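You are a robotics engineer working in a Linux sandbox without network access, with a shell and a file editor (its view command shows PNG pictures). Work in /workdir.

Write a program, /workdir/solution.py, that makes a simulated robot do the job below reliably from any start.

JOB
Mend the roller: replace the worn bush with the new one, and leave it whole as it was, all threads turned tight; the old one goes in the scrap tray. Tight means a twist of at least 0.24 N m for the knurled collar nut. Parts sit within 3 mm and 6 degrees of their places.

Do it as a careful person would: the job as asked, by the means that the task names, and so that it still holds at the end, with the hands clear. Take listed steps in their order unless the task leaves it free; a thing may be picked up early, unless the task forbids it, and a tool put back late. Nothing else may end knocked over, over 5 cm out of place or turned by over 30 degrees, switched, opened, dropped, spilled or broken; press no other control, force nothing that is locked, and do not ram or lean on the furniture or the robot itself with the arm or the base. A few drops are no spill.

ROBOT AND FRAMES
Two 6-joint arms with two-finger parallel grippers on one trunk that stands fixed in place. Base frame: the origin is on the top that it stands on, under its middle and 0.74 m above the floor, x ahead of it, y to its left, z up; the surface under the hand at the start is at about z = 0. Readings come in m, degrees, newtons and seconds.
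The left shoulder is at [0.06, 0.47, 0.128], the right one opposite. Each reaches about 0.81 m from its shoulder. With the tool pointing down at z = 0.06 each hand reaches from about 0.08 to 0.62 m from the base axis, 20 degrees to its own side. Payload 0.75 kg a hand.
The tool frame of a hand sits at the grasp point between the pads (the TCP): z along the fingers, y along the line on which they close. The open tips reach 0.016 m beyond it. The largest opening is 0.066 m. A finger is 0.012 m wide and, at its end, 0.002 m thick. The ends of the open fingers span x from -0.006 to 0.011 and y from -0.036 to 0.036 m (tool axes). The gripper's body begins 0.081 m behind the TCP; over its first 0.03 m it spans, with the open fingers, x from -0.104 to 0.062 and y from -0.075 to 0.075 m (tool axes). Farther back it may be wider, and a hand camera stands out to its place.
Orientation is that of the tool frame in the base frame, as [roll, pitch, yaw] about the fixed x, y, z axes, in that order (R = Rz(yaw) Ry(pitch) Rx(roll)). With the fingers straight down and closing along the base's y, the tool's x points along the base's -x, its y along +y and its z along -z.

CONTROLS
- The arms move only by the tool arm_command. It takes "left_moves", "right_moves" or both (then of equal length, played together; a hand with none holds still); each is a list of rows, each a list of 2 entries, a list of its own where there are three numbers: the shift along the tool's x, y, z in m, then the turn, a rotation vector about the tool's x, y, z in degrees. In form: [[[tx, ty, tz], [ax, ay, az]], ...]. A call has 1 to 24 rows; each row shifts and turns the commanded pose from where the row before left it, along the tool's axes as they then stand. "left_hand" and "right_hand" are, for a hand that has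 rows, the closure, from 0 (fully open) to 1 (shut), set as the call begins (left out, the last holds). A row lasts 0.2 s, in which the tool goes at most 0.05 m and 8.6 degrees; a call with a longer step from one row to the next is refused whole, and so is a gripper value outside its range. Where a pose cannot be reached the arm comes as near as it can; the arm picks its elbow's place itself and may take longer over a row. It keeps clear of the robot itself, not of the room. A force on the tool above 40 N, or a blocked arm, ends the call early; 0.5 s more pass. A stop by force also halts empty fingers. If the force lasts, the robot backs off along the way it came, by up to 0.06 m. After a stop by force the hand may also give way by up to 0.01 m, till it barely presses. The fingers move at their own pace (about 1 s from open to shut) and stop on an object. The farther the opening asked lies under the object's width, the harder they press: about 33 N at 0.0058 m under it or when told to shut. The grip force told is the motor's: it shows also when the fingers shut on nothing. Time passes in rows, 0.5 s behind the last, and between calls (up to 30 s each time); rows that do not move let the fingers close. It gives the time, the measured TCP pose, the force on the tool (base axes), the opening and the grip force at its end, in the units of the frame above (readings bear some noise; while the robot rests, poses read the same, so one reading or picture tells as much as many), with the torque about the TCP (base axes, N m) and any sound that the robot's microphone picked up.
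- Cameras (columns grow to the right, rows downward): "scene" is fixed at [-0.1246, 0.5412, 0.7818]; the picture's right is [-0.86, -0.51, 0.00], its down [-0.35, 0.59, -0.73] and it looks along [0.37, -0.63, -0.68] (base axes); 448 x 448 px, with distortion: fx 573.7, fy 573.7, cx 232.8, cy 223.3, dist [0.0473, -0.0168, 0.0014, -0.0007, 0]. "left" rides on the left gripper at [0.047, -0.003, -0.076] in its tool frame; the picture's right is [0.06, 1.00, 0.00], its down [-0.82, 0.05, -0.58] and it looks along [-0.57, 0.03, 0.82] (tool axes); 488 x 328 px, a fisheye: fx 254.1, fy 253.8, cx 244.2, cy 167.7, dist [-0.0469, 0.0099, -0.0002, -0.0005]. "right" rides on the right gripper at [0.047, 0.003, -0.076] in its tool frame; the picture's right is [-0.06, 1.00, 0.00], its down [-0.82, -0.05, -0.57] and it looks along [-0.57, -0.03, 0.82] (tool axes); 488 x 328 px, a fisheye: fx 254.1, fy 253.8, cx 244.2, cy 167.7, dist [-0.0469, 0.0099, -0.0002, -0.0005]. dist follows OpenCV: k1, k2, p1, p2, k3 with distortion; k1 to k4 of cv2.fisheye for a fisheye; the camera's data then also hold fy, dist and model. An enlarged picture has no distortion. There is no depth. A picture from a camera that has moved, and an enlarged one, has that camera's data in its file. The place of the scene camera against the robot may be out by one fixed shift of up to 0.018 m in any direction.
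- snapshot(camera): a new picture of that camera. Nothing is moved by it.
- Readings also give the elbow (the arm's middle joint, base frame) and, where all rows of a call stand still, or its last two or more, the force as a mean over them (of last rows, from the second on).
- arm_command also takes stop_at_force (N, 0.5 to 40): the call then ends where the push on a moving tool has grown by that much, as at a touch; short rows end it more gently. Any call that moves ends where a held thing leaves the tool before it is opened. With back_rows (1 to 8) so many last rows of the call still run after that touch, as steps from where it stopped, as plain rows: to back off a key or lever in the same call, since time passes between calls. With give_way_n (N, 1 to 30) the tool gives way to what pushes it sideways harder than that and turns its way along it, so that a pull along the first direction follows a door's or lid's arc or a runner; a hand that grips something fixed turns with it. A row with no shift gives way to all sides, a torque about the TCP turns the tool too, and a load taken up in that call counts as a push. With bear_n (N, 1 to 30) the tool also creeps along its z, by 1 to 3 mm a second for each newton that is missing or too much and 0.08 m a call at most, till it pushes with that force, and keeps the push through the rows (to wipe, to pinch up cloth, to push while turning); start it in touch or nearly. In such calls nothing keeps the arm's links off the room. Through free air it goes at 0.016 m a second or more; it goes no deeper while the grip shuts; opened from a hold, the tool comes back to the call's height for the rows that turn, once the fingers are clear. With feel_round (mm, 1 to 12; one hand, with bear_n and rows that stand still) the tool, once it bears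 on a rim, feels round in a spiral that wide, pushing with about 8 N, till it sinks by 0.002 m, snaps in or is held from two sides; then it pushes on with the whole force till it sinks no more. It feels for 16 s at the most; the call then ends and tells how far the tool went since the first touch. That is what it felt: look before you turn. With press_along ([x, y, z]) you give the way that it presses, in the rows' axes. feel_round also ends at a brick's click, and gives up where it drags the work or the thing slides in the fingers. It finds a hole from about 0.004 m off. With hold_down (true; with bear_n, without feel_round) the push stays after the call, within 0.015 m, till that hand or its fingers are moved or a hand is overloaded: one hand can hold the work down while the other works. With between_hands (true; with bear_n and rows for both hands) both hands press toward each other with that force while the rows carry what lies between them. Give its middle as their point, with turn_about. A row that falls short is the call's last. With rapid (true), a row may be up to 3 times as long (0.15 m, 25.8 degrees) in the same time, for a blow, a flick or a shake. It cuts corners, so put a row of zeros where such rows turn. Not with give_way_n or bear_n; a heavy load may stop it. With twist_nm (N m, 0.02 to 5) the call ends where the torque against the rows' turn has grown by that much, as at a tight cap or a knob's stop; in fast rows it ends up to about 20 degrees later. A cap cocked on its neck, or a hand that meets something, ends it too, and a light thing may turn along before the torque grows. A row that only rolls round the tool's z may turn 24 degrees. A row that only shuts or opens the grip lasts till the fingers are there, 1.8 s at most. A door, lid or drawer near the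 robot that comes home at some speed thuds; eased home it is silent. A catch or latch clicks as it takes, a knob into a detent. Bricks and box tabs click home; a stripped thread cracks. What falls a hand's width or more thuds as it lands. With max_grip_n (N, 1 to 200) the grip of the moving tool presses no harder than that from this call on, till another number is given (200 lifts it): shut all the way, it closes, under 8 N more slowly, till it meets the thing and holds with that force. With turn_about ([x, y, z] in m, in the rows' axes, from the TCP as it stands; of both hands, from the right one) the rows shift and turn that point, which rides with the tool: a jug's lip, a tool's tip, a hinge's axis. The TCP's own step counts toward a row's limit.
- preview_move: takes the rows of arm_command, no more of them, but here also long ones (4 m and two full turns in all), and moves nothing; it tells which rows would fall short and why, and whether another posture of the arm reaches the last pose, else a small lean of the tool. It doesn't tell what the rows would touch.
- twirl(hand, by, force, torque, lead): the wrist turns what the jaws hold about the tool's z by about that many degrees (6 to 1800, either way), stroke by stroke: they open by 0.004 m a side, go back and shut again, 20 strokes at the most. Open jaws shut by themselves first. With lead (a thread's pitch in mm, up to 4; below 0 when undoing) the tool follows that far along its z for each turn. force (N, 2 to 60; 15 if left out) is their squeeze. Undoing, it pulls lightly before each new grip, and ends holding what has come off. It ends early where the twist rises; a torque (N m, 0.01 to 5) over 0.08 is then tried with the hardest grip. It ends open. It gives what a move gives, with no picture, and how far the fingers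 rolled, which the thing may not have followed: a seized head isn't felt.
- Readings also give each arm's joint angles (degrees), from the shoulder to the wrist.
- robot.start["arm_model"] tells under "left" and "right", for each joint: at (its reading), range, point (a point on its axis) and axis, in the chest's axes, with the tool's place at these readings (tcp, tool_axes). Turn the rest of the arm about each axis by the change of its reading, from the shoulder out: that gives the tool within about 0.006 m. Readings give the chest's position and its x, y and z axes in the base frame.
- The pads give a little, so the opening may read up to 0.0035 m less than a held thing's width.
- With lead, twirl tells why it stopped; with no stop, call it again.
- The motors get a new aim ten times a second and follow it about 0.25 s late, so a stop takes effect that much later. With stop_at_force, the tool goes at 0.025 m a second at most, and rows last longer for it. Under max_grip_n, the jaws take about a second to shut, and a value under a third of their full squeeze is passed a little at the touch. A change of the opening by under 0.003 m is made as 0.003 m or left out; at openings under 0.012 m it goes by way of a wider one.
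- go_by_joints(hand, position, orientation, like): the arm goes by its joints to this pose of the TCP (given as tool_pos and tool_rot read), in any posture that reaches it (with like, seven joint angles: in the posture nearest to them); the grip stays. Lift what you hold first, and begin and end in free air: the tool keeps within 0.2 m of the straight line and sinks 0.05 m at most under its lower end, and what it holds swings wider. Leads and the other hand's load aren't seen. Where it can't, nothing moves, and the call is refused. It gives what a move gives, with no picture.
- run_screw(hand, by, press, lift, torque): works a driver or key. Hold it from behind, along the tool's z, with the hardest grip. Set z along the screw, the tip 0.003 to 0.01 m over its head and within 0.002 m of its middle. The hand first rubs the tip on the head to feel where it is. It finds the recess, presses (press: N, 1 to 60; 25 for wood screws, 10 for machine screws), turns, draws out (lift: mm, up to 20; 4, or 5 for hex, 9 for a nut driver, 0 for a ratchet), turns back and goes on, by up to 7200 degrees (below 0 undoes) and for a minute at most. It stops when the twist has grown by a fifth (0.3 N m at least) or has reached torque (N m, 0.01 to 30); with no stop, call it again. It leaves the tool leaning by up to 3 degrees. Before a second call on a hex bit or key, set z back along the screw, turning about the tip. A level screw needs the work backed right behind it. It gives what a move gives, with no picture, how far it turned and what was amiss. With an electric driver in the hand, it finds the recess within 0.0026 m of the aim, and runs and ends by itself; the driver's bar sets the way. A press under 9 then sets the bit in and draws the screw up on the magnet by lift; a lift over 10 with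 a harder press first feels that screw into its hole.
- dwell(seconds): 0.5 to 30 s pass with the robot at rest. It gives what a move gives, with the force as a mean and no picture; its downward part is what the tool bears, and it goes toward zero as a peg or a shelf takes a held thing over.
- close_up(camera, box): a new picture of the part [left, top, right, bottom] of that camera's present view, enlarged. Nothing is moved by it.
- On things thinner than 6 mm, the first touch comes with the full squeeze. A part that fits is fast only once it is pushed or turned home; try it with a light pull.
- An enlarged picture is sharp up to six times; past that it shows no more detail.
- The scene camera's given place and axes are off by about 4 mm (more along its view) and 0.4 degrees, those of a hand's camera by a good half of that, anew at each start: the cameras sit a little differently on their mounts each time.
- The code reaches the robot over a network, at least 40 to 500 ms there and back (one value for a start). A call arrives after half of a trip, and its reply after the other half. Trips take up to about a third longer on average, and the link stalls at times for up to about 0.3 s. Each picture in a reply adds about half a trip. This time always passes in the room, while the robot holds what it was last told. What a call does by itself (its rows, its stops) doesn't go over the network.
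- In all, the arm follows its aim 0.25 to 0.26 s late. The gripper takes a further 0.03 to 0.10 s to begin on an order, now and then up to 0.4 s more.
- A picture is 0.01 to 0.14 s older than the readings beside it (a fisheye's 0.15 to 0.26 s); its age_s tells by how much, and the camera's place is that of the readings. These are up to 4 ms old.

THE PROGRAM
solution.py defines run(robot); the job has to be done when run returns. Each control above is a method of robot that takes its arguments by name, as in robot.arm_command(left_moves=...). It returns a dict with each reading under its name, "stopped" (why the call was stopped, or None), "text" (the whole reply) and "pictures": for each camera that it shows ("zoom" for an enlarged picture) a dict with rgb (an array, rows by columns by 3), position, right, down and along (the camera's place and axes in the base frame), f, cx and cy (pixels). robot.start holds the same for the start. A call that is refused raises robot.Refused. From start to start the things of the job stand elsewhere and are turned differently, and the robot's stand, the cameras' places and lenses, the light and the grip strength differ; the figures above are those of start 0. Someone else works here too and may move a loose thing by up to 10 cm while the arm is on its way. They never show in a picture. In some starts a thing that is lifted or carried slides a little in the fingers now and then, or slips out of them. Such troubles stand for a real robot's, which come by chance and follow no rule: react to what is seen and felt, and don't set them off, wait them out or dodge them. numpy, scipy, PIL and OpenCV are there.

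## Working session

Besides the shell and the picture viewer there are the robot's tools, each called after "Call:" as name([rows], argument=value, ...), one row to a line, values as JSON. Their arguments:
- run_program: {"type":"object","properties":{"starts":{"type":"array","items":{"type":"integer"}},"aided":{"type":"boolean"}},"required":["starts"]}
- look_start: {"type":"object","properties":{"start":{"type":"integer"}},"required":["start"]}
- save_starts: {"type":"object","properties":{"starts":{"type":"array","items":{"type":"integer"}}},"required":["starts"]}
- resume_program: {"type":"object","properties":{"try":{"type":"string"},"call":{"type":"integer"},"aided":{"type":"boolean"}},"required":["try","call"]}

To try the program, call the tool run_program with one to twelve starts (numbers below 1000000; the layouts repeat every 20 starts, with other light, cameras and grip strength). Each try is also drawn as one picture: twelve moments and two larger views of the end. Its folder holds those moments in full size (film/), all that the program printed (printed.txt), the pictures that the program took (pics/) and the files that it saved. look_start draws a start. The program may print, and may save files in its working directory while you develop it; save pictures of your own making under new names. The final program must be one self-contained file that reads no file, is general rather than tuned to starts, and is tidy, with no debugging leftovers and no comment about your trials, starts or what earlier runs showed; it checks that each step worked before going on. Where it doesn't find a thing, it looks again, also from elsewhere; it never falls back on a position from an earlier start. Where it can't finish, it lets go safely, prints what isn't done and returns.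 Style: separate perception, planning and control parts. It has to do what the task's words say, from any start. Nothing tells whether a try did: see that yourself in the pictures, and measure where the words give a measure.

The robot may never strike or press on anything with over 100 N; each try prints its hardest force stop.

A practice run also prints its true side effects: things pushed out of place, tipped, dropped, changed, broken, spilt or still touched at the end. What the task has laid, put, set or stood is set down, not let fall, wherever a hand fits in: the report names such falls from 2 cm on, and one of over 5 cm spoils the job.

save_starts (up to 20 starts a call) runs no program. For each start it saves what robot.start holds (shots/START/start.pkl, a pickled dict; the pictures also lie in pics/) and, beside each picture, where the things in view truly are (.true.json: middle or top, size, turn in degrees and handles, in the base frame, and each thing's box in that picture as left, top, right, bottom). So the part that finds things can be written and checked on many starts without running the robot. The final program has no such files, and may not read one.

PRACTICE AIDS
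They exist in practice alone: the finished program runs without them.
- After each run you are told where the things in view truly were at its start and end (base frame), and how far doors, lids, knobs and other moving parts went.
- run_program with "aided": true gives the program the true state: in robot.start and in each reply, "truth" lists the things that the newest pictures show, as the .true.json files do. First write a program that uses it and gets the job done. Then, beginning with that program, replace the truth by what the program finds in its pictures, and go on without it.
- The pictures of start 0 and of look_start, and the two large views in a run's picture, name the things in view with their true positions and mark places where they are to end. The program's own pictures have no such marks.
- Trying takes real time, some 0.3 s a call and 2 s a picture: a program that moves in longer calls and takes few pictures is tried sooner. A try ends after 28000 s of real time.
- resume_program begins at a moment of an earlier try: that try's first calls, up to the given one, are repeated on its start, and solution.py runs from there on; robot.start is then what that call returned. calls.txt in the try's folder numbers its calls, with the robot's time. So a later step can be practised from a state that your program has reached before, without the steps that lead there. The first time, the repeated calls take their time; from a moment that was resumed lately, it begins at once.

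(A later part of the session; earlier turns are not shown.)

View /workdir/dev/m_scene_0.png

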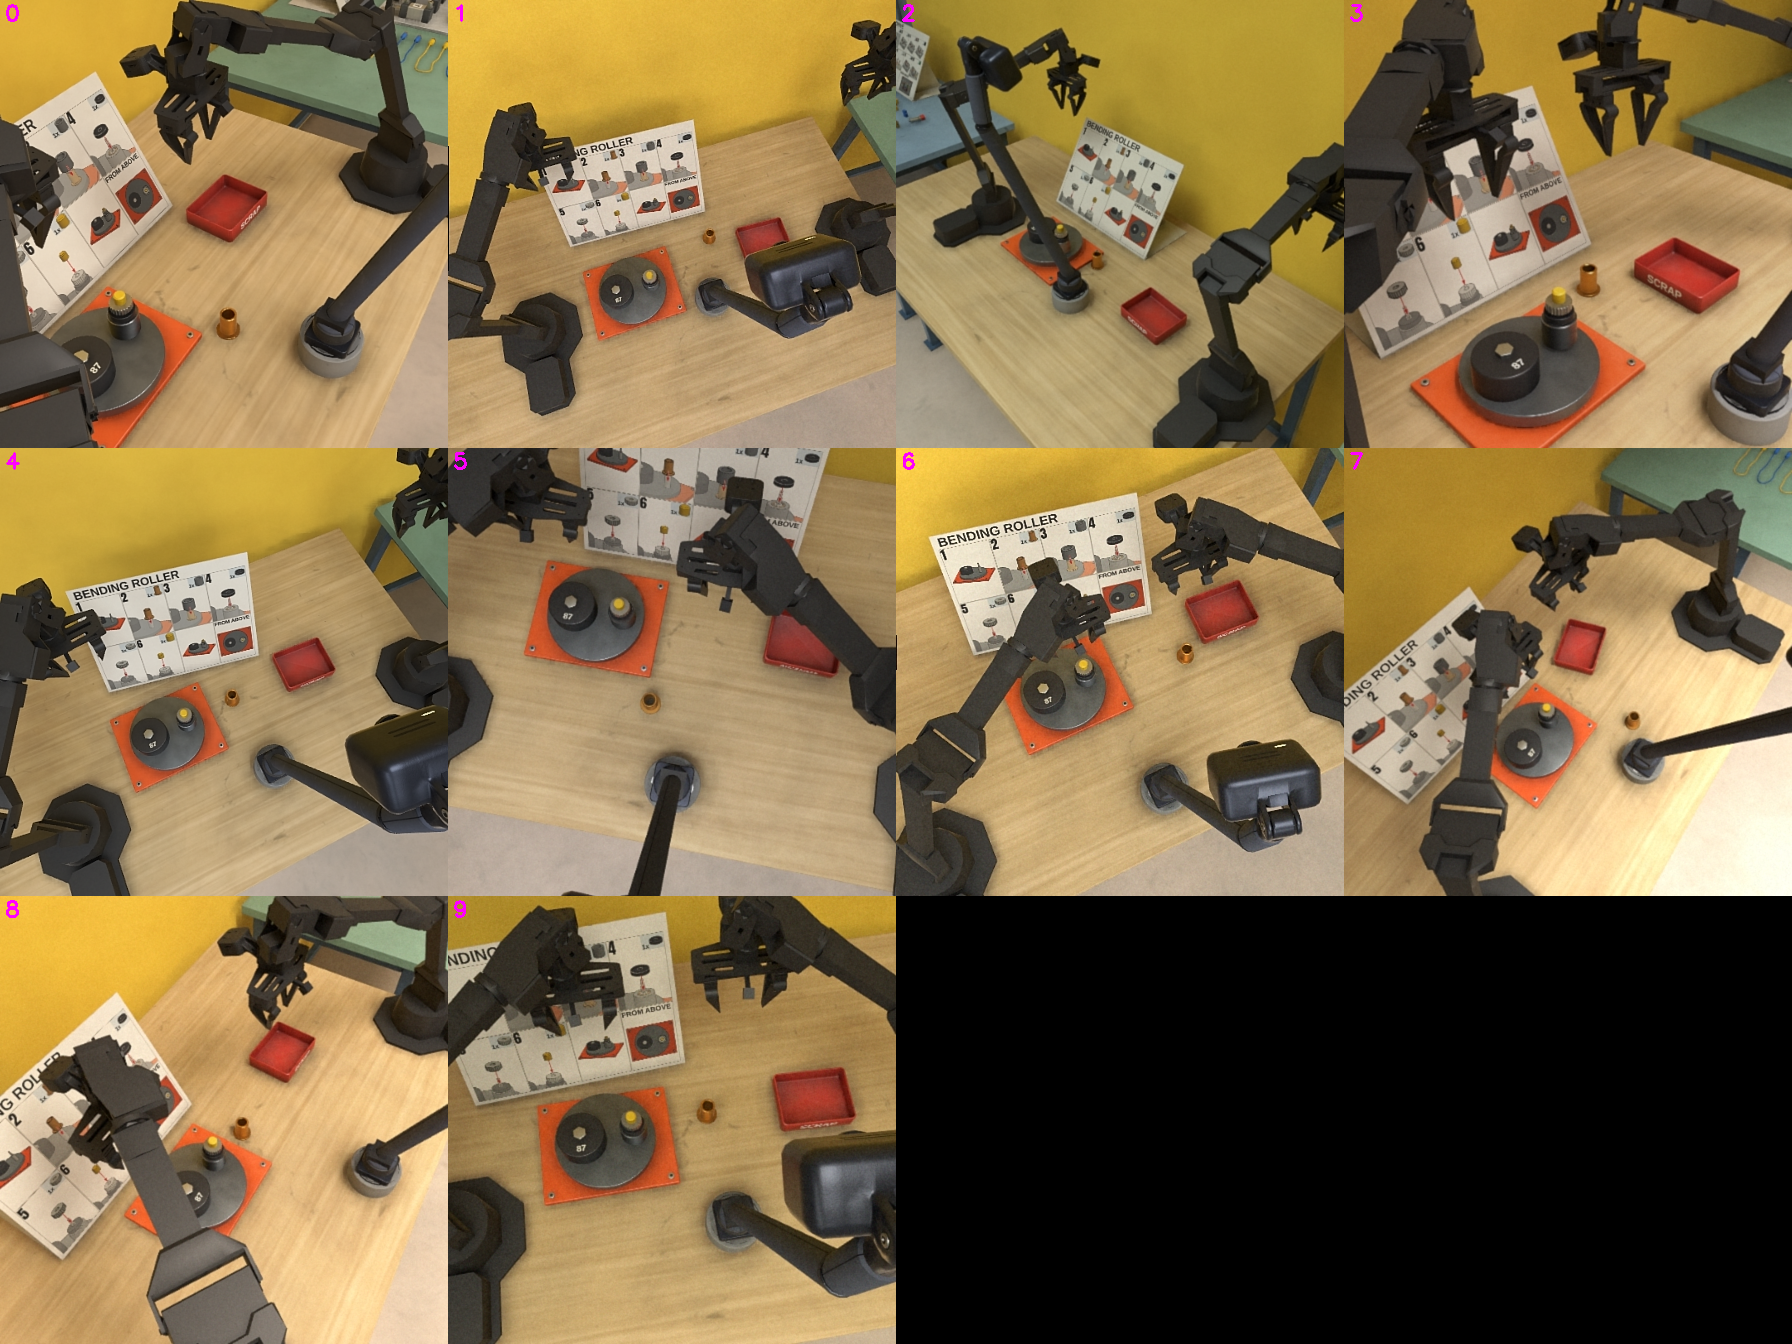

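View /workdir/dev/m_scene_1.png

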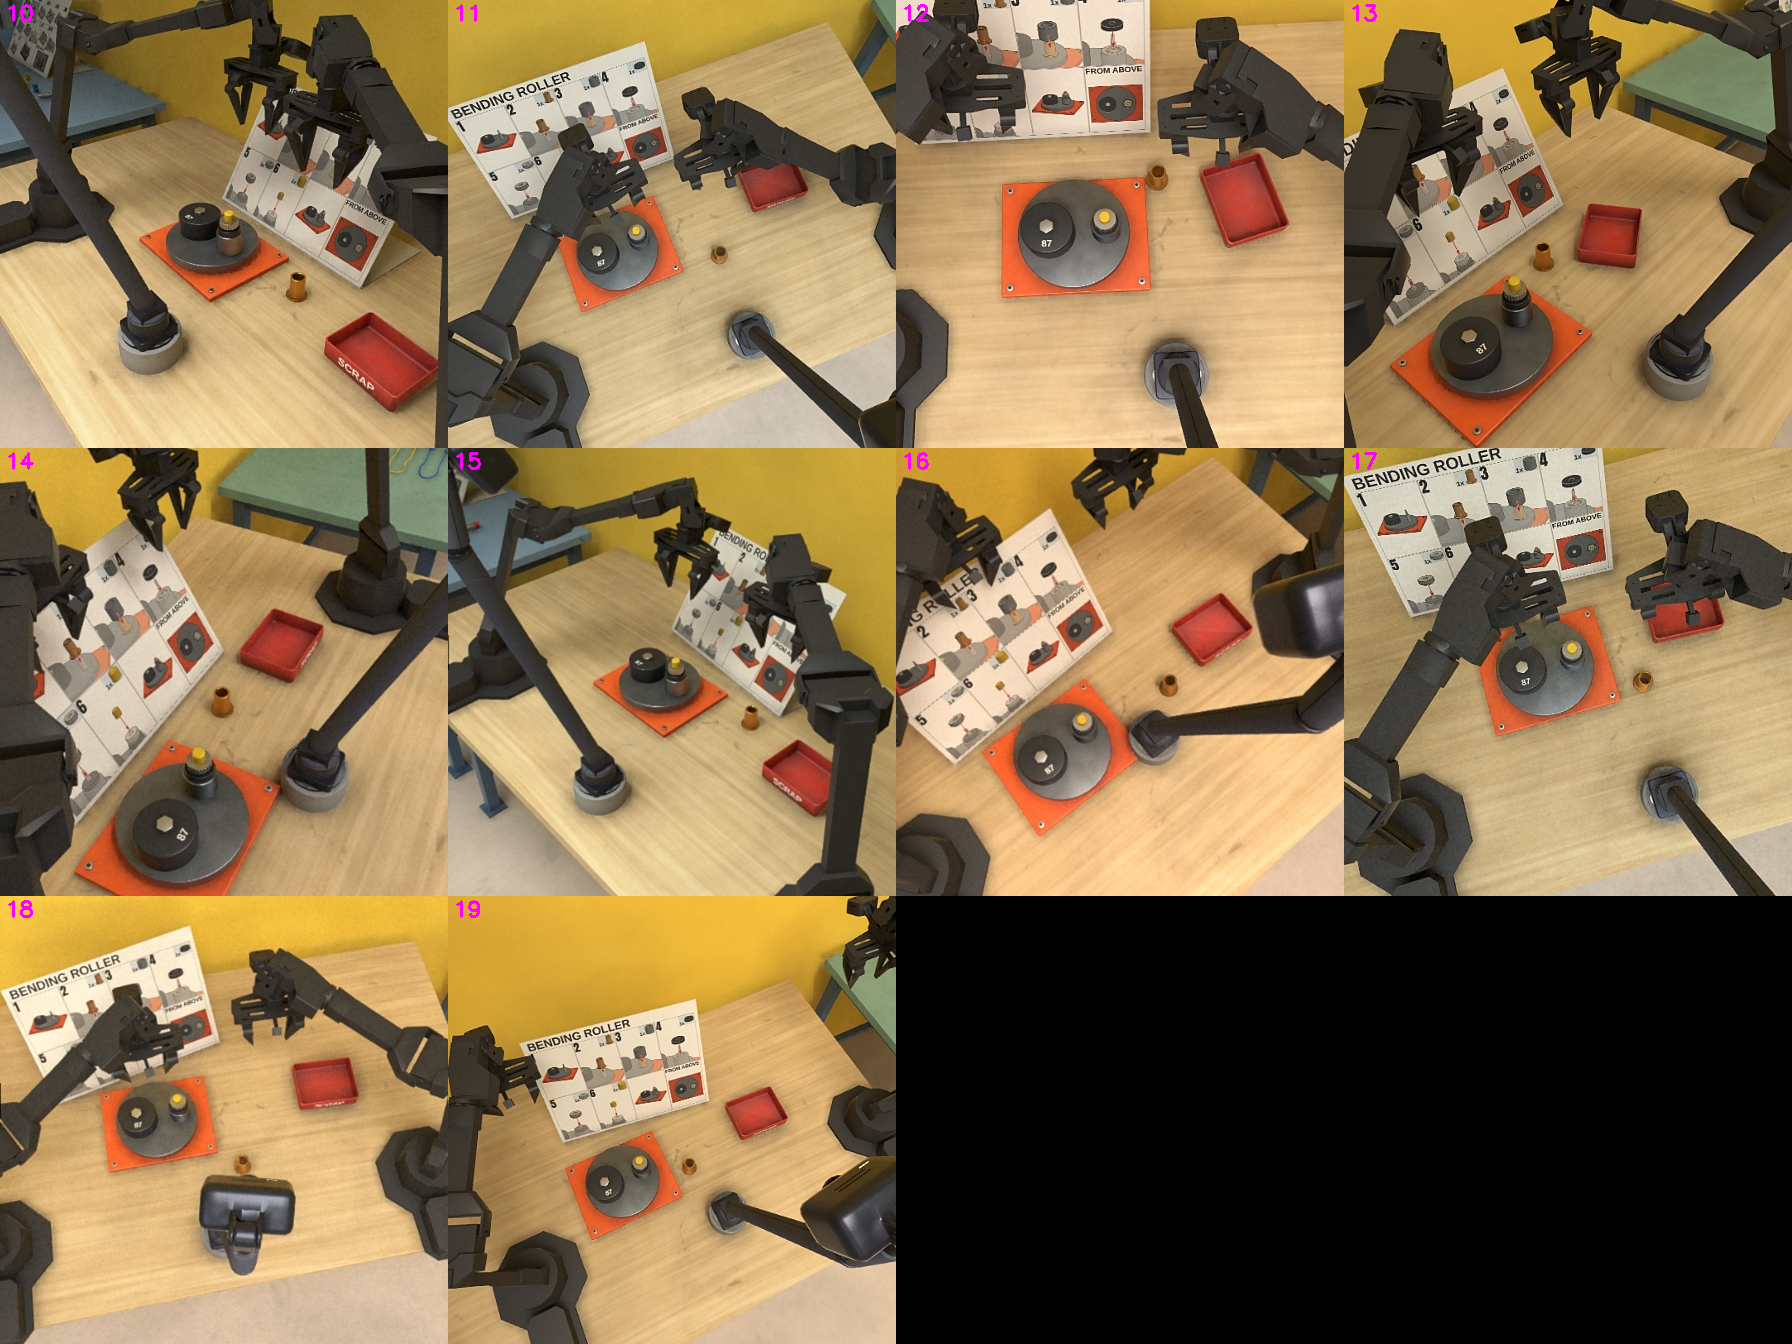

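```bash
cd /workdir; cat > solution.py <<'E'
import numpy as np
def run(robot):
    r=robot.close_up(camera='scene', box=[65,95,270,255])
    print(r['text']); print({k:v for k,v in r['pictures']['zoom'].items() if k!='rgb'}, r['pictures']['zoom']['rgb'].shape)
    for b in [[70,120,170,200],[160,100,260,180],[90,170,190,250],[170,150,270,230],[160,240,240,320],[215,245,265,295]]:
        r=robot.close_up(camera='scene', box=b)
        print(r['pictures']['zoom']['rgb'].shape, r['time'] if 'time' in r else None)
    print(robot.start.get('truth'))
    print([a for a in dir(robot) if not a.startswith('_')])
E
```

```text
(no output)
```

Call:
run_program(starts=[19], aided=true)

```text
start 19: the program ran to its end; ended at 3 s after 7 calls; force stops 0; side effects: none; picture: runs/003_start19/film.png
truly, at the start (base frame, m): new bush middle [0.153, 0.033, 0.022], turned -174.0 degrees; steel sleeve middle [0.19, 0.15, 0.058], turned -90.0 degrees; thrust collar middle [0.19, 0.15, 0.084], turned -90.0 degrees; knurled collar nut middle [0.19, 0.15, 0.097], turned -90.0 degrees; grease nipple cap middle [0.19, 0.15, 0.113], turned -90.0 degrees; scrap tray top [0.21, -0.2, 0.004], turned -93.0 degrees; roller leaflet middle [0.429, 0.09, 0.133], turned -98.0 degrees; scrap tray middle [0.21, -0.2, 0.018], turned -93.0 degrees
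truly, at the end (base frame, m): new bush middle [0.153, 0.033, 0.022], turned -174.0 degrees; steel sleeve middle [0.19, 0.15, 0.058], turned -90.0 degrees; thrust collar middle [0.19, 0.15, 0.084], turned -90.0 degrees; knurled collar nut middle [0.19, 0.15, 0.097], turned -90.0 degrees; grease nipple cap middle [0.19, 0.15, 0.113], turned -90.0 degrees; scrap tray top [0.21, -0.2, 0.004], turned -93.0 degrees; roller leaflet middle [0.429, 0.09, 0.133], turned -98.0 degrees; scrap tray middle [0.21, -0.2, 0.018], turned -93.0 degrees
2.20 times; it has an f, cx and cy of its own
{'position': array([-0.1164,  0.188 ,  1.0375]), 'right': array([-0.4397, -0.8982,  0.    ]), 'down': array([-0.824 ,  0.4034, -0.3979]), 'along': array([ 0.3574, -0.175 , -0.9174]), 'f': 897.0, 'cx': 366.1, 'cy': 329.7, 'age_s': 0.039} (448, 448, 3)
(448, 448, 3) None
(448, 448, 3) None
(448, 448, 3) None
(448, 448, 3) None
(448, 448, 3) None
(448, 448, 3) None
[{'name': 'new bush', 'centre': [0.153, 0.033, 0.022], 'size': [0.04, 0.04, 0.044], 'yaw': -174.0, 'tilt': 0, 'foot_top_z': [0.0, 0.044]}, {'name': 'steel sleeve', 'centre': [0.19, 0.15, 0.058], 'size': [0.049, 0.048, 0.04], 'yaw': -90.0, 'tilt': 0, 'foot_top_z': [0.038, 0.078]}, {'name': 'thrust collar', 'centre': [0.19, 0.15, 0.084], 'size': [0.042, 0.042, 0.01], 'yaw': -90.0, 'tilt': 0, 'foot_top_z': [0.079, 0.089]}, {'name': 'knurled collar nut', 'centre': [0.19, 0.15, 0.097], 'size': [0.036, 0.036, 0.016], 'yaw': -90.0, 'tilt': 0, 'foot_top_z': [0.089, 0.105]}, {'name': 'grease nipple cap', 'centre': [0.19, 0.15, 0.113], 'size': [0.018, 0.018, 0.016], 'yaw': -90.0, 'tilt': 0, 'foot_top_z': [0.105, 0.121]}, {'name': 'scrap tray', 'top': [0.21, -0.2, 0.004], 'size': [0.134, 0.104], 'yaw': -93.0}, {'name': 'roller leaflet', 'centre':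 [0.429, 0.09, 0.133], 'size': [0.42, 0.193, 0.265], 'yaw': -98.0, 'tilt': 0, 'foot_top_z': [0.0, 0.265]}, {'name': 'scrap tray', 'centre': [0.21, -0.2, 0.018], 'size': [0.14, 0.11, 0.035], 'yaw': -93.0, 'tilt': 0, 'foot_top_z': [0.0, 0.035]}]
['Refused', 'start']
```

```bash
cd /workdir; ls -R runs/003_start19 | head -60; cat runs/003_start19/calls.txt; python3 -c "
import cv2,glob,numpy as np
fs=sorted(glob.glob('runs/003_start19/pics/*zoom*.png'));print(fs)
ims=[cv2.imread(f) for f in fs]
cv2.imwrite('dev/a.png',np.vstack([np.hstack(ims[1:4]),np.hstack(ims[4:7])]))
"
```

```text
runs/003_start19:
calls.txt
film
film.png
pics
printed.txt
solution.py

runs/003_start19/film:
00_0s.png
01_0s.png
02_0s.png
03_0s.png
04_0s.png
05_0s.png
06_3s.png
07_3s.png
08_3s.png
09_3s.png
10_3s.png
11_3s.png

runs/003_start19/pics:
000_left.json
000_left.png
000_right.json
000_right.png
000_scene.json
000_scene.png
001_zoom.json
001_zoom.png
002_zoom.json
002_zoom.png
003_zoom.json
003_zoom.png
004_zoom.json
004_zoom.png
005_zoom.json
005_zoom.png
006_zoom.json
006_zoom.png
007_zoom.json
007_zoom.png
1 0.2 s close_up
2 0.6 s close_up
3 1.0 s close_up
4 1.4 s close_up
5 1.8 s close_up
6 2.2 s close_up
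7 2.6 s close_up
['runs/003_start19/pics/001_zoom.png', 'runs/003_start19/pics/002_zoom.png', 'runs/003_start19/pics/003_zoom.png', 'runs/003_start19/pics/004_zoom.png', 'runs/003_start19/pics/005_zoom.png', 'runs/003_start19/pics/006_zoom.png', 'runs/003_start19/pics/007_zoom.png']
```

View /workdir/dev/a.png

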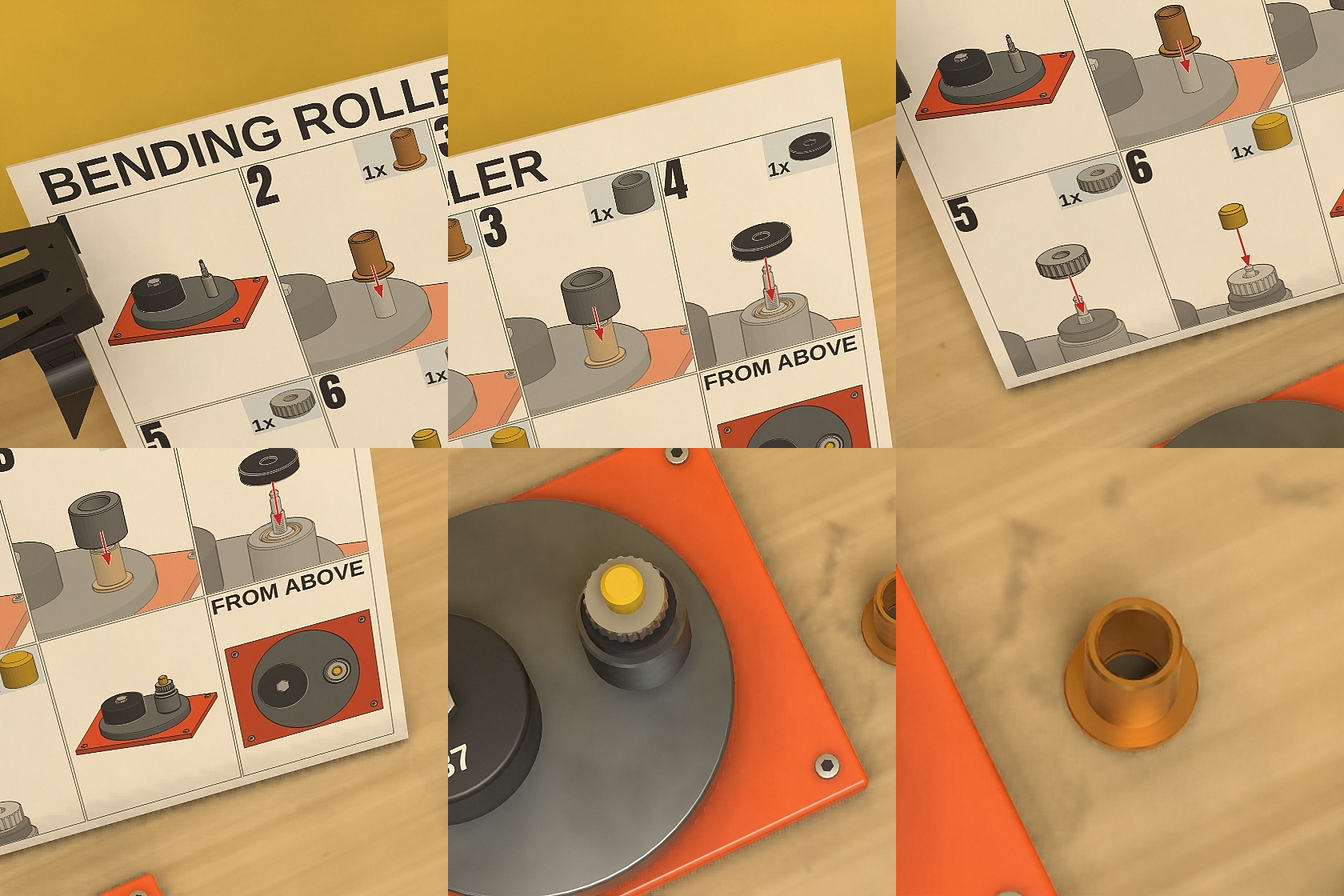

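View /workdir/runs/003_start19/film.png

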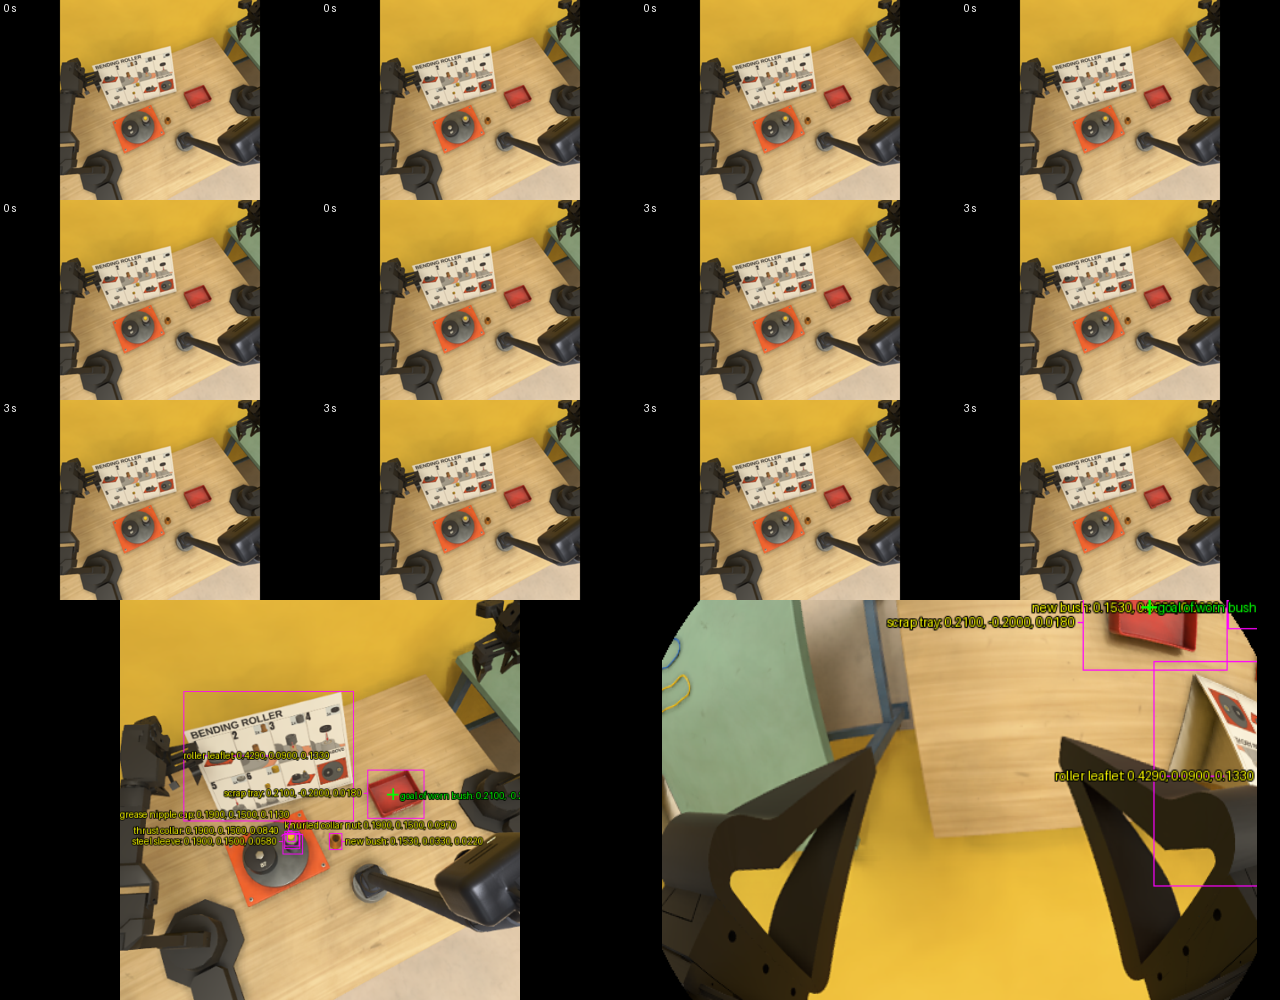

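```bash
cd /workdir; cat > solution.py <<'E'
import numpy as np, time, pickle
from scipy.spatial.transform import Rotation as Rot
def R_of(rpy): return Rot.from_euler('xyz',rpy,degrees=True).as_matrix()
def run(robot):
    st=robot.start
    log=[]
    p=np.array(st['left_tool_pos']); R=R_of(st['left_tool_rot'])
    def go(pt,Rt,**kw):
        nonlocal p,R
        rv=Rot.from_matrix(R.T@Rt).as_rotvec()
        n=int(max(1,np.ceil(np.linalg.norm(pt-p)/0.03),np.ceil(np.degrees(np.linalg.norm(rv))/8)))
        rows=[];Rk=R.copy()
        for i in range(n):
            rows.append([(Rk.T@(pt-p)/n).tolist(),np.degrees(rv/n).tolist()])
            Rk=Rk@Rot.from_rotvec(rv/n).as_matrix()
        t=time.time()
        r=robot.arm_command(left_moves=rows,**kw)
        p,R=pt.copy(),Rt.copy()
        print('cmd',np.round(p,4),'d',np.round((np.array(r['left_tool_pos'])-p)*1000,1),'rot',np.round(Rot.from_matrix(R_of(r['left_tool_rot'])@R.T).as_rotvec(degrees=True),2),r['left_wrist_force'],r['time'],list(r['pictures']),round(time.time()-t,2))
        log.append(r)
        return r
    R0=R_of([180,0,180])
    r=go(np.array([0.19,0.15,0.25]),R0)
    print(r['text'])
    r=robot.dwell(seconds=1.0); print(r['text'])
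    r=robot.snapshot(camera='left'); print(r['text']); log.append(r)
    r=go(np.array([0.19,0.15,0.19]),R0)
    r=robot.snapshot(camera='left'); log.append(r)
    r=robot.close_up(camera='left',box=[144,0,344,200]); log.append(r); print(r['text']);print({k:v for k,v in r['pictures']['zoom'].items() if k!='rgb'}, r['pictures']['zoom']['rgb'].shape)
    for ax in range(3):
        for s in [1,1,1,1,1,-1,-1,-1,-1,-1]:
            d=np.zeros(3);d[ax]=0.001*s
            go(p+d,R0)
    r=robot.preview_move(left_moves=[[[0,-0.3,0],[0,0,0]],[[0,-0.1,0],[0,0,0]]]); print(r)
    pickle.dump(log,open('log.pkl','wb'))
E
```

```text
(no output)
```

Call:
run_program(starts=[19], aided=true)

```text
start 19: the program ran to its end; ended at 36 s after 37 calls; force stops 0; side effects: none; picture: runs/004_start19/film.png
truly, at the start (base frame, m): new bush middle [0.153, 0.033, 0.022], turned -174.0 degrees; steel sleeve middle [0.19, 0.15, 0.058], turned -90.0 degrees; thrust collar middle [0.19, 0.15, 0.084], turned -90.0 degrees; knurled collar nut middle [0.19, 0.15, 0.097], turned -90.0 degrees; grease nipple cap middle [0.19, 0.15, 0.113], turned -90.0 degrees; scrap tray top [0.21, -0.2, 0.004], turned -93.0 degrees; roller leaflet middle [0.429, 0.09, 0.133], turned -98.0 degrees; scrap tray middle [0.21, -0.2, 0.018], turned -93.0 degrees
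truly, at the end (base frame, m): new bush middle [0.153, 0.033, 0.022], turned -174.0 degrees; steel sleeve middle [0.19, 0.15, 0.058], turned -90.0 degrees; thrust collar middle [0.19, 0.15, 0.084], turned -90.0 degrees; knurled collar nut middle [0.19, 0.15, 0.097], turned -90.0 degrees; grease nipple cap middle [0.19, 0.15, 0.113], turned -90.0 degrees; scrap tray top [0.21, -0.2, 0.004], turned -93.0 degrees; roller leaflet middle [0.429, 0.09, 0.133], turned -98.0 degrees; scrap tray middle [0.21, -0.2, 0.018], turned -93.0 degrees
-0.8] 25.1 [] 0.39
cmd [0.19 0.15 0.19] d [-0.1  3.  -3.4] rot [ 0.9 -0.2 -0.1] [-0.6, 2.4, 0.1] 26.1 [] 0.46
cmd [0.19  0.15  0.191] d [-0.1  2.7 -4.2] rot [ 0.9 -0.2 -0.2] [-0.5, 2.2, -2.8] 27.1 [] 0.61
cmd [0.19  0.15  0.192] d [-0.3  2.5 -4.5] rot [ 0.9 -0.2 -0.2] [-1.2, 1.9, -1.8] 28.0 [] 0.64
cmd [0.19  0.15  0.193] d [ 0.   2.3 -4.7] rot [ 0.9 -0.3 -0.2] [-1.9, 3.5, -1.9] 29.0 [] 0.4
cmd [0.19  0.15  0.194] d [-0.2  2.5 -5.4] rot [ 0.9 -0.2 -0.2] [-0.8, 2.5, -2.4] 30.0 [] 0.9
cmd [0.19  0.15  0.195] d [-0.4  2.6 -5.4] rot [ 1.  -0.2 -0.2] [0.1, 2.6, -2.0] 30.9 [] 0.43
cmd [0.19  0.15  0.194] d [-0.3  2.4 -4. ] rot [ 0.9 -0.2 -0.2] [-1.1, 2.2, -0.8] 31.9 [] 0.48
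cmd [0.19  0.15  0.193] d [-0.3  1.7 -2.8] rot [ 0.9 -0.3 -0.2] [-0.2, 1.1, -1.4] 32.9 [] 0.58
cmd [0.19  0.15  0.192] d [-0.1  1.2 -1.7] rot [ 0.8 -0.3 -0.2] [0.3, 0.4, -0.1] 33.9 [] 0.4
cmd [0.19  0.15  0.191] d [ 0.1  1.1 -0.5] rot [ 0.6 -0.4 -0.2] [0.0, 0.7, 0.1] 34.8 [] 0.63
cmd [0.19 0.15 0.19] d [ 0.4 -0.1  0.4] rot [ 0.3 -0.5 -0.2] [0.6, -0.3, 1.8] 35.8 [] 0.84
{'stopped': None, 'text': 'left hand would fall short: row 1, 2 (row 1: the arm is stretched; short by 0.09 m and 0.0 degrees; no clear posture reaches the last pose from here)', 'left hand would fall short': 'row 1, 2 (row 1: the arm is stretched; short by 0.09 m and 0.0 degrees; no clear posture reaches the last pose from here)', 'truth': [{'name': 'new bush', 'centre': [0.153, 0.033, 0.022], 'size': [0.04, 0.04, 0.044], 'yaw': -174.0, 'tilt': 0, 'foot_top_z': [0.0, 0.044]}, {'name': 'steel sleeve', 'centre': [0.19, 0.15, 0.058], 'size': [0.049, 0.048, 0.04], 'yaw': -90.0, 'tilt': 0, 'foot_top_z': [0.038, 0.078]}, {'name': 'thrust collar', 'centre': [0.19, 0.15, 0.084], 'size': [0.042, 0.042, 0.01], 'yaw': -90.0, 'tilt': 0, 'foot_top_z': [0.079, 0.089]}, {'name': 'knurled collar nut', 'centre': [0.19, 0.15, 0.097], 'size': [0.036, 0.036, 0.016], 'yaw': -90.0, 'tilt': 0, 'foot_top_z': [0.089, 0.105]}, {'name': 'grease nipple cap', 'centre': [0.19, 0.15, 0.113], 'size': [0.018, 0.018, 0.016], 'yaw': -90.0, 'tilt': 0, 'foot_top_z': [0.105, 0.121]}, {'name': 'scrap tray', 'top': [0.21, -0.2, 0.004], 'size': [0.134, 0.104], 'yaw': -93.0}, {'name': 'roller leaflet', 'centre': [0.429, 0.09, 0.133], 'size': [0.42, 0.193, 0.265], 'yaw': -98.0, 'tilt': 0, 'foot_top_z': [0.0, 0.265]}, {'name': 'scrap tray', 'centre': [0.21, -0.2, 0.018], 'size': [0.14, 0.11, 0.035], 'yaw': -93.0, 'tilt': 0, 'foot_top_z': [0.0, 0.035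]}], 'pictures': {}}
```

```bash
cd /workdir; d=$(ls -d runs/* | tail -1); echo $d; ls $d $d/pics | head -40; cat $d/printed.txt
```

```text
runs/004_start19
runs/004_start19:
calls.txt
film
film.png
log.pkl
pics
printed.txt
solution.py

runs/004_start19/pics:
000_left.json
000_left.png
000_right.json
000_right.png
000_scene.json
000_scene.png
003_left.json
003_left.png
006_left.json
006_left.png
007_zoom.json
007_zoom.png
cmd [0.19 0.15 0.25] d [-1.4  4.4 -1.7] rot [ 0.6 -0.  -0. ] [-1.2, 3.8, -1.3] 2.5 [] 1.5
time: 2.5
left_tool_pos: [0.1886, 0.1544, 0.2483]
left_tool_rot: [179.4, 0.0, 180.0]
left_wrist_force: [-1.2, 3.8, -1.3]
left_torque: [0.08, 0.06, -0.02]
left_opening: 0.0661
left_finger_force: 0.2
left_joint angles: [67.9, -3.1, 0.0, 89.8, -0.2, 93.9, 67.9]
left_elbow: [0.076, 0.4299, 0.4309]
right_tool_pos: [0.3008, -0.4694, 0.3264]
right_tool_rot: [179.9, -0.3, -179.8]
right_wrist_force: [-0.1, -0.1, 0.3]
right_torque: [-0.02, -0.01, -0.03]
right_opening: 0.0661
right_finger_force: 0.0
right_joint angles: [0.0, -19.2, 0.0, 90.7, 0.1, 108.9, -0.1]
right_elbow: [0.0179, -0.4701, 0.431]
left joints allow a turn about the tool's z of: [240.0, -100.0]
chest position: [-0.0, -0.0001, 0.1281]
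chest axes: [[1.0, 0.0, 0.0], [0.0, 1.0, 0.0], [0.0, 0.0, 1.0]]
time: 4.3
left_tool_pos: [0.1877, 0.1531, 0.2486]
left_tool_rot: [179.5, 0.2, 179.9]
left_wrist_force: [0.0, 2.9, -0.8]
left_mean force: [-1.01, 3.76, -2.22]
left_torque: [0.03, 0.04, -0.06]
left_opening: 0.0661
left_finger_force: 0.0
left_joint angles: [68.3, -3.0, 0.0, 89.6, -0.3, 93.8, 68.1]
left_elbow: [0.0759, 0.4289, 0.4312]
right_tool_pos: [0.3008, -0.4694, 0.3264]
right_tool_rot: [179.9, -0.4, -179.8]
right_wrist_force: [-0.1, 0.0, 0.5]
right_mean force: [0.06, 0.11, 0.11]
right_torque: [0.05, -0.03, -0.02]
right_opening: 0.0661
right_finger_force: 0.1
right_joint angles: [0.0, -19.2, 0.0, 90.7, 0.1, 108.9, -0.1]
right_elbow: [0.0179, -0.4701, 0.431]
chest position: [-0.0, -0.0001, 0.1281]
chest axes: [[1.0, 0.0, 0.0], [0.0, 1.0, 0.0], [0.0, 0.0, 1.0]]
taken
cmd [0.19 0.15 0.19] d [-0.7 -0.4  5.6] rot [-0.3 -0.6 -0.2] [-0.3, -1.2, 1.6] 5.9 [] 0.97
1.86 times; it has an f, cx and cy of its own
{'position': array([0.1419, 0.1474, 0.2689]), 'right': array([-0.0558,  0.9984, -0.0035]), 'down': array([0.8113, 0.0474, 0.5827]), 'along': array([ 0.5819,  0.0296, -0.8127]), 'f': 473.1, 'cx': 244.4, 'cy': 416.5, 'age_s': 0.252} (488, 488, 3)
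cmd [0.191 0.15  0.19 ] d [-1.3 -0.1  4. ] rot [-0.2 -0.6 -0.1] [-0.6, -0.6, 1.4] 7.7 [] 0.68
cmd [0.192 0.15  0.19 ] d [-1.9  0.1  3.7] rot [-0.2 -0.6 -0.1] [-1.2, 1.2, 0.4] 8.7 [] 0.6
cmd [0.193 0.15  0.19 ] d [-1.7  0.5  2.9] rot [-0.  -0.5 -0.1] [-1.5, 1.5, 1.0] 9.7 [] 0.57
cmd [0.194 0.15  0.19 ] d [-2.1  0.5  2. ] rot [ 0.1 -0.5 -0.1] [-0.8, 1.9, -0.9] 10.6 [] 0.66
cmd [0.195 0.15  0.19 ] d [-2.2  0.6  1.1] rot [ 0.3 -0.4 -0.1] [-1.4, 2.0, -0.9] 11.6 [] 0.62
cmd [0.194 0.15  0.19 ] d [-1.1  0.5  1.1] rot [ 0.3 -0.4 -0.1] [-0.8, 1.8, -0.2] 12.6 [] 0.74
cmd [0.193 0.15  0.19 ] d [0.  0.5 1.1] rot [ 0.3 -0.5 -0.1] [-0.3, 0.8, 0.0] 13.5 [] 0.58
cmd [0.192 0.15  0.19 ] d [0.8 0.4 1. ] rot [ 0.3 -0.5 -0.1] [1.0, 0.2, 0.9] 14.5 [] 0.6
cmd [0.191 0.15  0.19 ] d [ 1.  -0.1  0.5] rot [ 0.3 -0.5 -0.1] [1.5, -1.5, 2.2] 15.5 [] 0.45
cmd [0.19 0.15 0.19] d [1.3 0.  0.5] rot [ 0.3 -0.5 -0.1] [0.7, -0.7, 0.2] 16.4 [] 0.6
cmd [0.19  0.151 0.19 ] d [ 1.  -0.8 -0.1] rot [ 0.4 -0.4 -0.2] [1.5, -2.1, 1.7] 17.4 [] 0.62
cmd [0.19  0.152 0.19 ] d [ 0.6 -0.4 -2. ] rot [ 0.7 -0.3 -0.2] [0.5, -2.7, 1.6] 18.4 [] 0.82
cmd [0.19  0.153 0.19 ] d [ 0.5 -1.3 -2.1] rot [ 0.7 -0.3 -0.2] [1.0, -2.6, 0.4] 19.3 [] 0.51
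cmd [0.19  0.154 0.19 ] d [ 0.2 -2.  -2.6] rot [ 0.8 -0.3 -0.1] [0.7, -2.7, 1.1] 20.3 [] 0.47
cmd [0.19  0.155 0.19 ] d [ 0.2 -2.  -3.6] rot [ 1.  -0.2 -0.1] [1.0, -3.4, 0.9] 21.3 [] 0.5
cmd [0.19  0.154 0.19 ] d [ 0.1 -0.8 -3.7] rot [ 1.  -0.2 -0.1] [0.1, -2.4, 0.9] 22.2 [] 0.47
cmd [0.19  0.153 0.19 ] d [ 0.1  0.3 -3.8] rot [ 1.  -0.2 -0.1] [1.2, -2.8, 0.7] 23.2 [] 0.51
cmd [0.19  0.152 0.19 ] d [ 0.1  1.4 -3.8] rot [ 1.  -0.2 -0.1] [0.5, 0.1, -0.1] 24.2 [] 0.68
cmd [0.19  0.151 0.19 ] d [ 0.   2.2 -3.7] rot [ 1.  -0.2 -0.2] [-0.5, 0.9, -0.8] 25.1 [] 0.39
cmd [0.19 0.15 0.19] d [-0.1  3.  -3.4] rot [ 0.9 -0.2 -0.1] [-0.6, 2.4, 0.1] 26.1 [] 0.46
cmd [0.19  0.15  0.191] d [-0.1  2.7 -4.2] rot [ 0.9 -0.2 -0.2] [-0.5, 2.2, -2.8] 27.1 [] 0.61
cmd [0.19  0.15  0.192] d [-0.3  2.5 -4.5] rot [ 0.9 -0.2 -0.2] [-1.2, 1.9, -1.8] 28.0 [] 0.64
cmd [0.19  0.15  0.193] d [ 0.   2.3 -4.7] rot [ 0.9 -0.3 -0.2] [-1.9, 3.5, -1.9] 29.0 [] 0.4
cmd [0.19  0.15  0.194] d [-0.2  2.5 -5.4] rot [ 0.9 -0.2 -0.2] [-0.8, 2.5, -2.4] 30.0 [] 0.9
cmd [0.19  0.15  0.195] d [-0.4  2.6 -5.4] rot [ 1.  -0.2 -0.2] [0.1, 2.6, -2.0] 30.9 [] 0.43
cmd [0.19  0.15  0.194] d [-0.3  2.4 -4. ] rot [ 0.9 -0.2 -0.2] [-1.1, 2.2, -0.8] 31.9 [] 0.48
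cmd [0.19  0.15  0.193] d [-0.3  1.7 -2.8] rot [ 0.9 -0.3 -0.2] [-0.2, 1.1, -1.4] 32.9 [] 0.58
cmd [0.19  0.15  0.192] d [-0.1  1.2 -1.7] rot [ 0.8 -0.3 -0.2] [0.3, 0.4, -0.1] 33.9 [] 0.4
cmd [0.19  0.15  0.191] d [ 0.1  1.1 -0.5] rot [ 0.6 -0.4 -0.2] [0.0, 0.7, 0.1] 34.8 [] 0.63
cmd [0.19 0.15 0.19] d [ 0.4 -0.1  0.4] rot [ 0.3 -0.5 -0.2] [0.6, -0.3, 1.8] 35.8 [] 0.84
{'stopped': None, 'text': 'left hand would fall short: row 1, 2 (row 1: the arm is stretched; short by 0.09 m and 0.0 degrees; no clear posture reaches the last pose from here)', 'left hand would fall short': 'row 1, 2 (row 1: the arm is stretched; short by 0.09 m and 0.0 degrees; no clear posture reaches the last pose from here)', 'truth': [{'name': 'new bush', 'centre': [0.153, 0.033, 0.022], 'size': [0.04, 0.04, 0.044], 'yaw': -174.0, 'tilt': 0, 'foot_top_z': [0.0, 0.044]}, {'name': 'steel sleeve', 'centre': [0.19, 0.15, 0.058], 'size': [0.049, 0.048, 0.04], 'yaw': -90.0, 'tilt': 0, 'foot_top_z': [0.038, 0.078]}, {'name': 'thrust collar', 'centre': [0.19, 0.15, 0.084], 'size': [0.042, 0.042, 0.01], 'yaw': -90.0, 'tilt': 0, 'foot_top_z': [0.079, 0.089]}, {'name': 'knurled collar nut', 'centre': [0.19, 0.15, 0.097], 'size': [0.036, 0.036, 0.016], 'yaw': -90.0, 'tilt': 0, 'foot_top_z': [0.089, 0.105]}, {'name': 'grease nipple cap', 'centre': [0.19, 0.15, 0.113], 'size': [0.018, 0.018, 0.016], 'yaw': -90.0, 'tilt': 0, 'foot_top_z': [0.105, 0.121]}, {'name': 'scrap tray', 'top': [0.21, -0.2, 0.004], 'size': [0.134, 0.104], 'yaw': -93.0}, {'name': 'roller leaflet', 'centre': [0.429, 0.09, 0.133], 'size': [0.42, 0.193, 0.265], 'yaw': -98.0, 'tilt': 0, 'foot_top_z': [0.0, 0.265]}, {'name': 'scrap tray', 'centre': [0.21, -0.2, 0.018], 'size': [0.14, 0.11, 0.035], 'yaw': -93.0, 'tilt': 0, 'foot_top_z': [0.0, 0.035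]}], 'pictures': {}}
```

```bash
cd /workdir; python3 -c "
import cv2,glob,numpy as np
d='runs/004_start19/pics/'
a=cv2.imread(d+'003_left.png');b=cv2.imread(d+'006_left.png');c=cv2.imread(d+'007_zoom.png')
m=np.zeros((656,976,3),np.uint8);m[:328,:488]=a;m[328:,:488]=b;m[:488,488:]=c
cv2.imwrite('dev/a.png',cv2.resize(m,None,fx=1.5,fy=1.5,interpolation=cv2.INTER_CUBIC))
"; cat runs/004_start19/pics/00[367]*.json
```

```text
{"position": [0.1411, 0.1496, 0.3234], "right": [-0.057, 0.9983, 0.0094], "down": [0.8146, 0.0411, 0.5786], "along": [0.5773, 0.0406, -0.8156], "f": 254.1, "cx": 244.2, "cy": 167.7, "fy": 253.8, "dist": [-0.0469, 0.0099, -0.0002, -0.0005], "model": "fisheye", "age_s": 0.224}{"position": [0.1419, 0.1473, 0.269], "right": [-0.0557, 0.9984, -0.0038], "down": [0.8113, 0.0475, 0.5827], "along": [0.582, 0.0293, -0.8127], "f": 254.1, "cx": 244.2, "cy": 167.7, "fy": 253.8, "dist": [-0.0469, 0.0099, -0.0002, -0.0005], "model": "fisheye", "age_s": 0.253}{"position": [0.1419, 0.1474, 0.2689], "right": [-0.0558, 0.9984, -0.0035], "down": [0.8113, 0.0474, 0.5827], "along": [0.5819, 0.0296, -0.8127], "f": 473.1, "cx": 244.4, "cy": 416.5, "age_s": 0.252}
```

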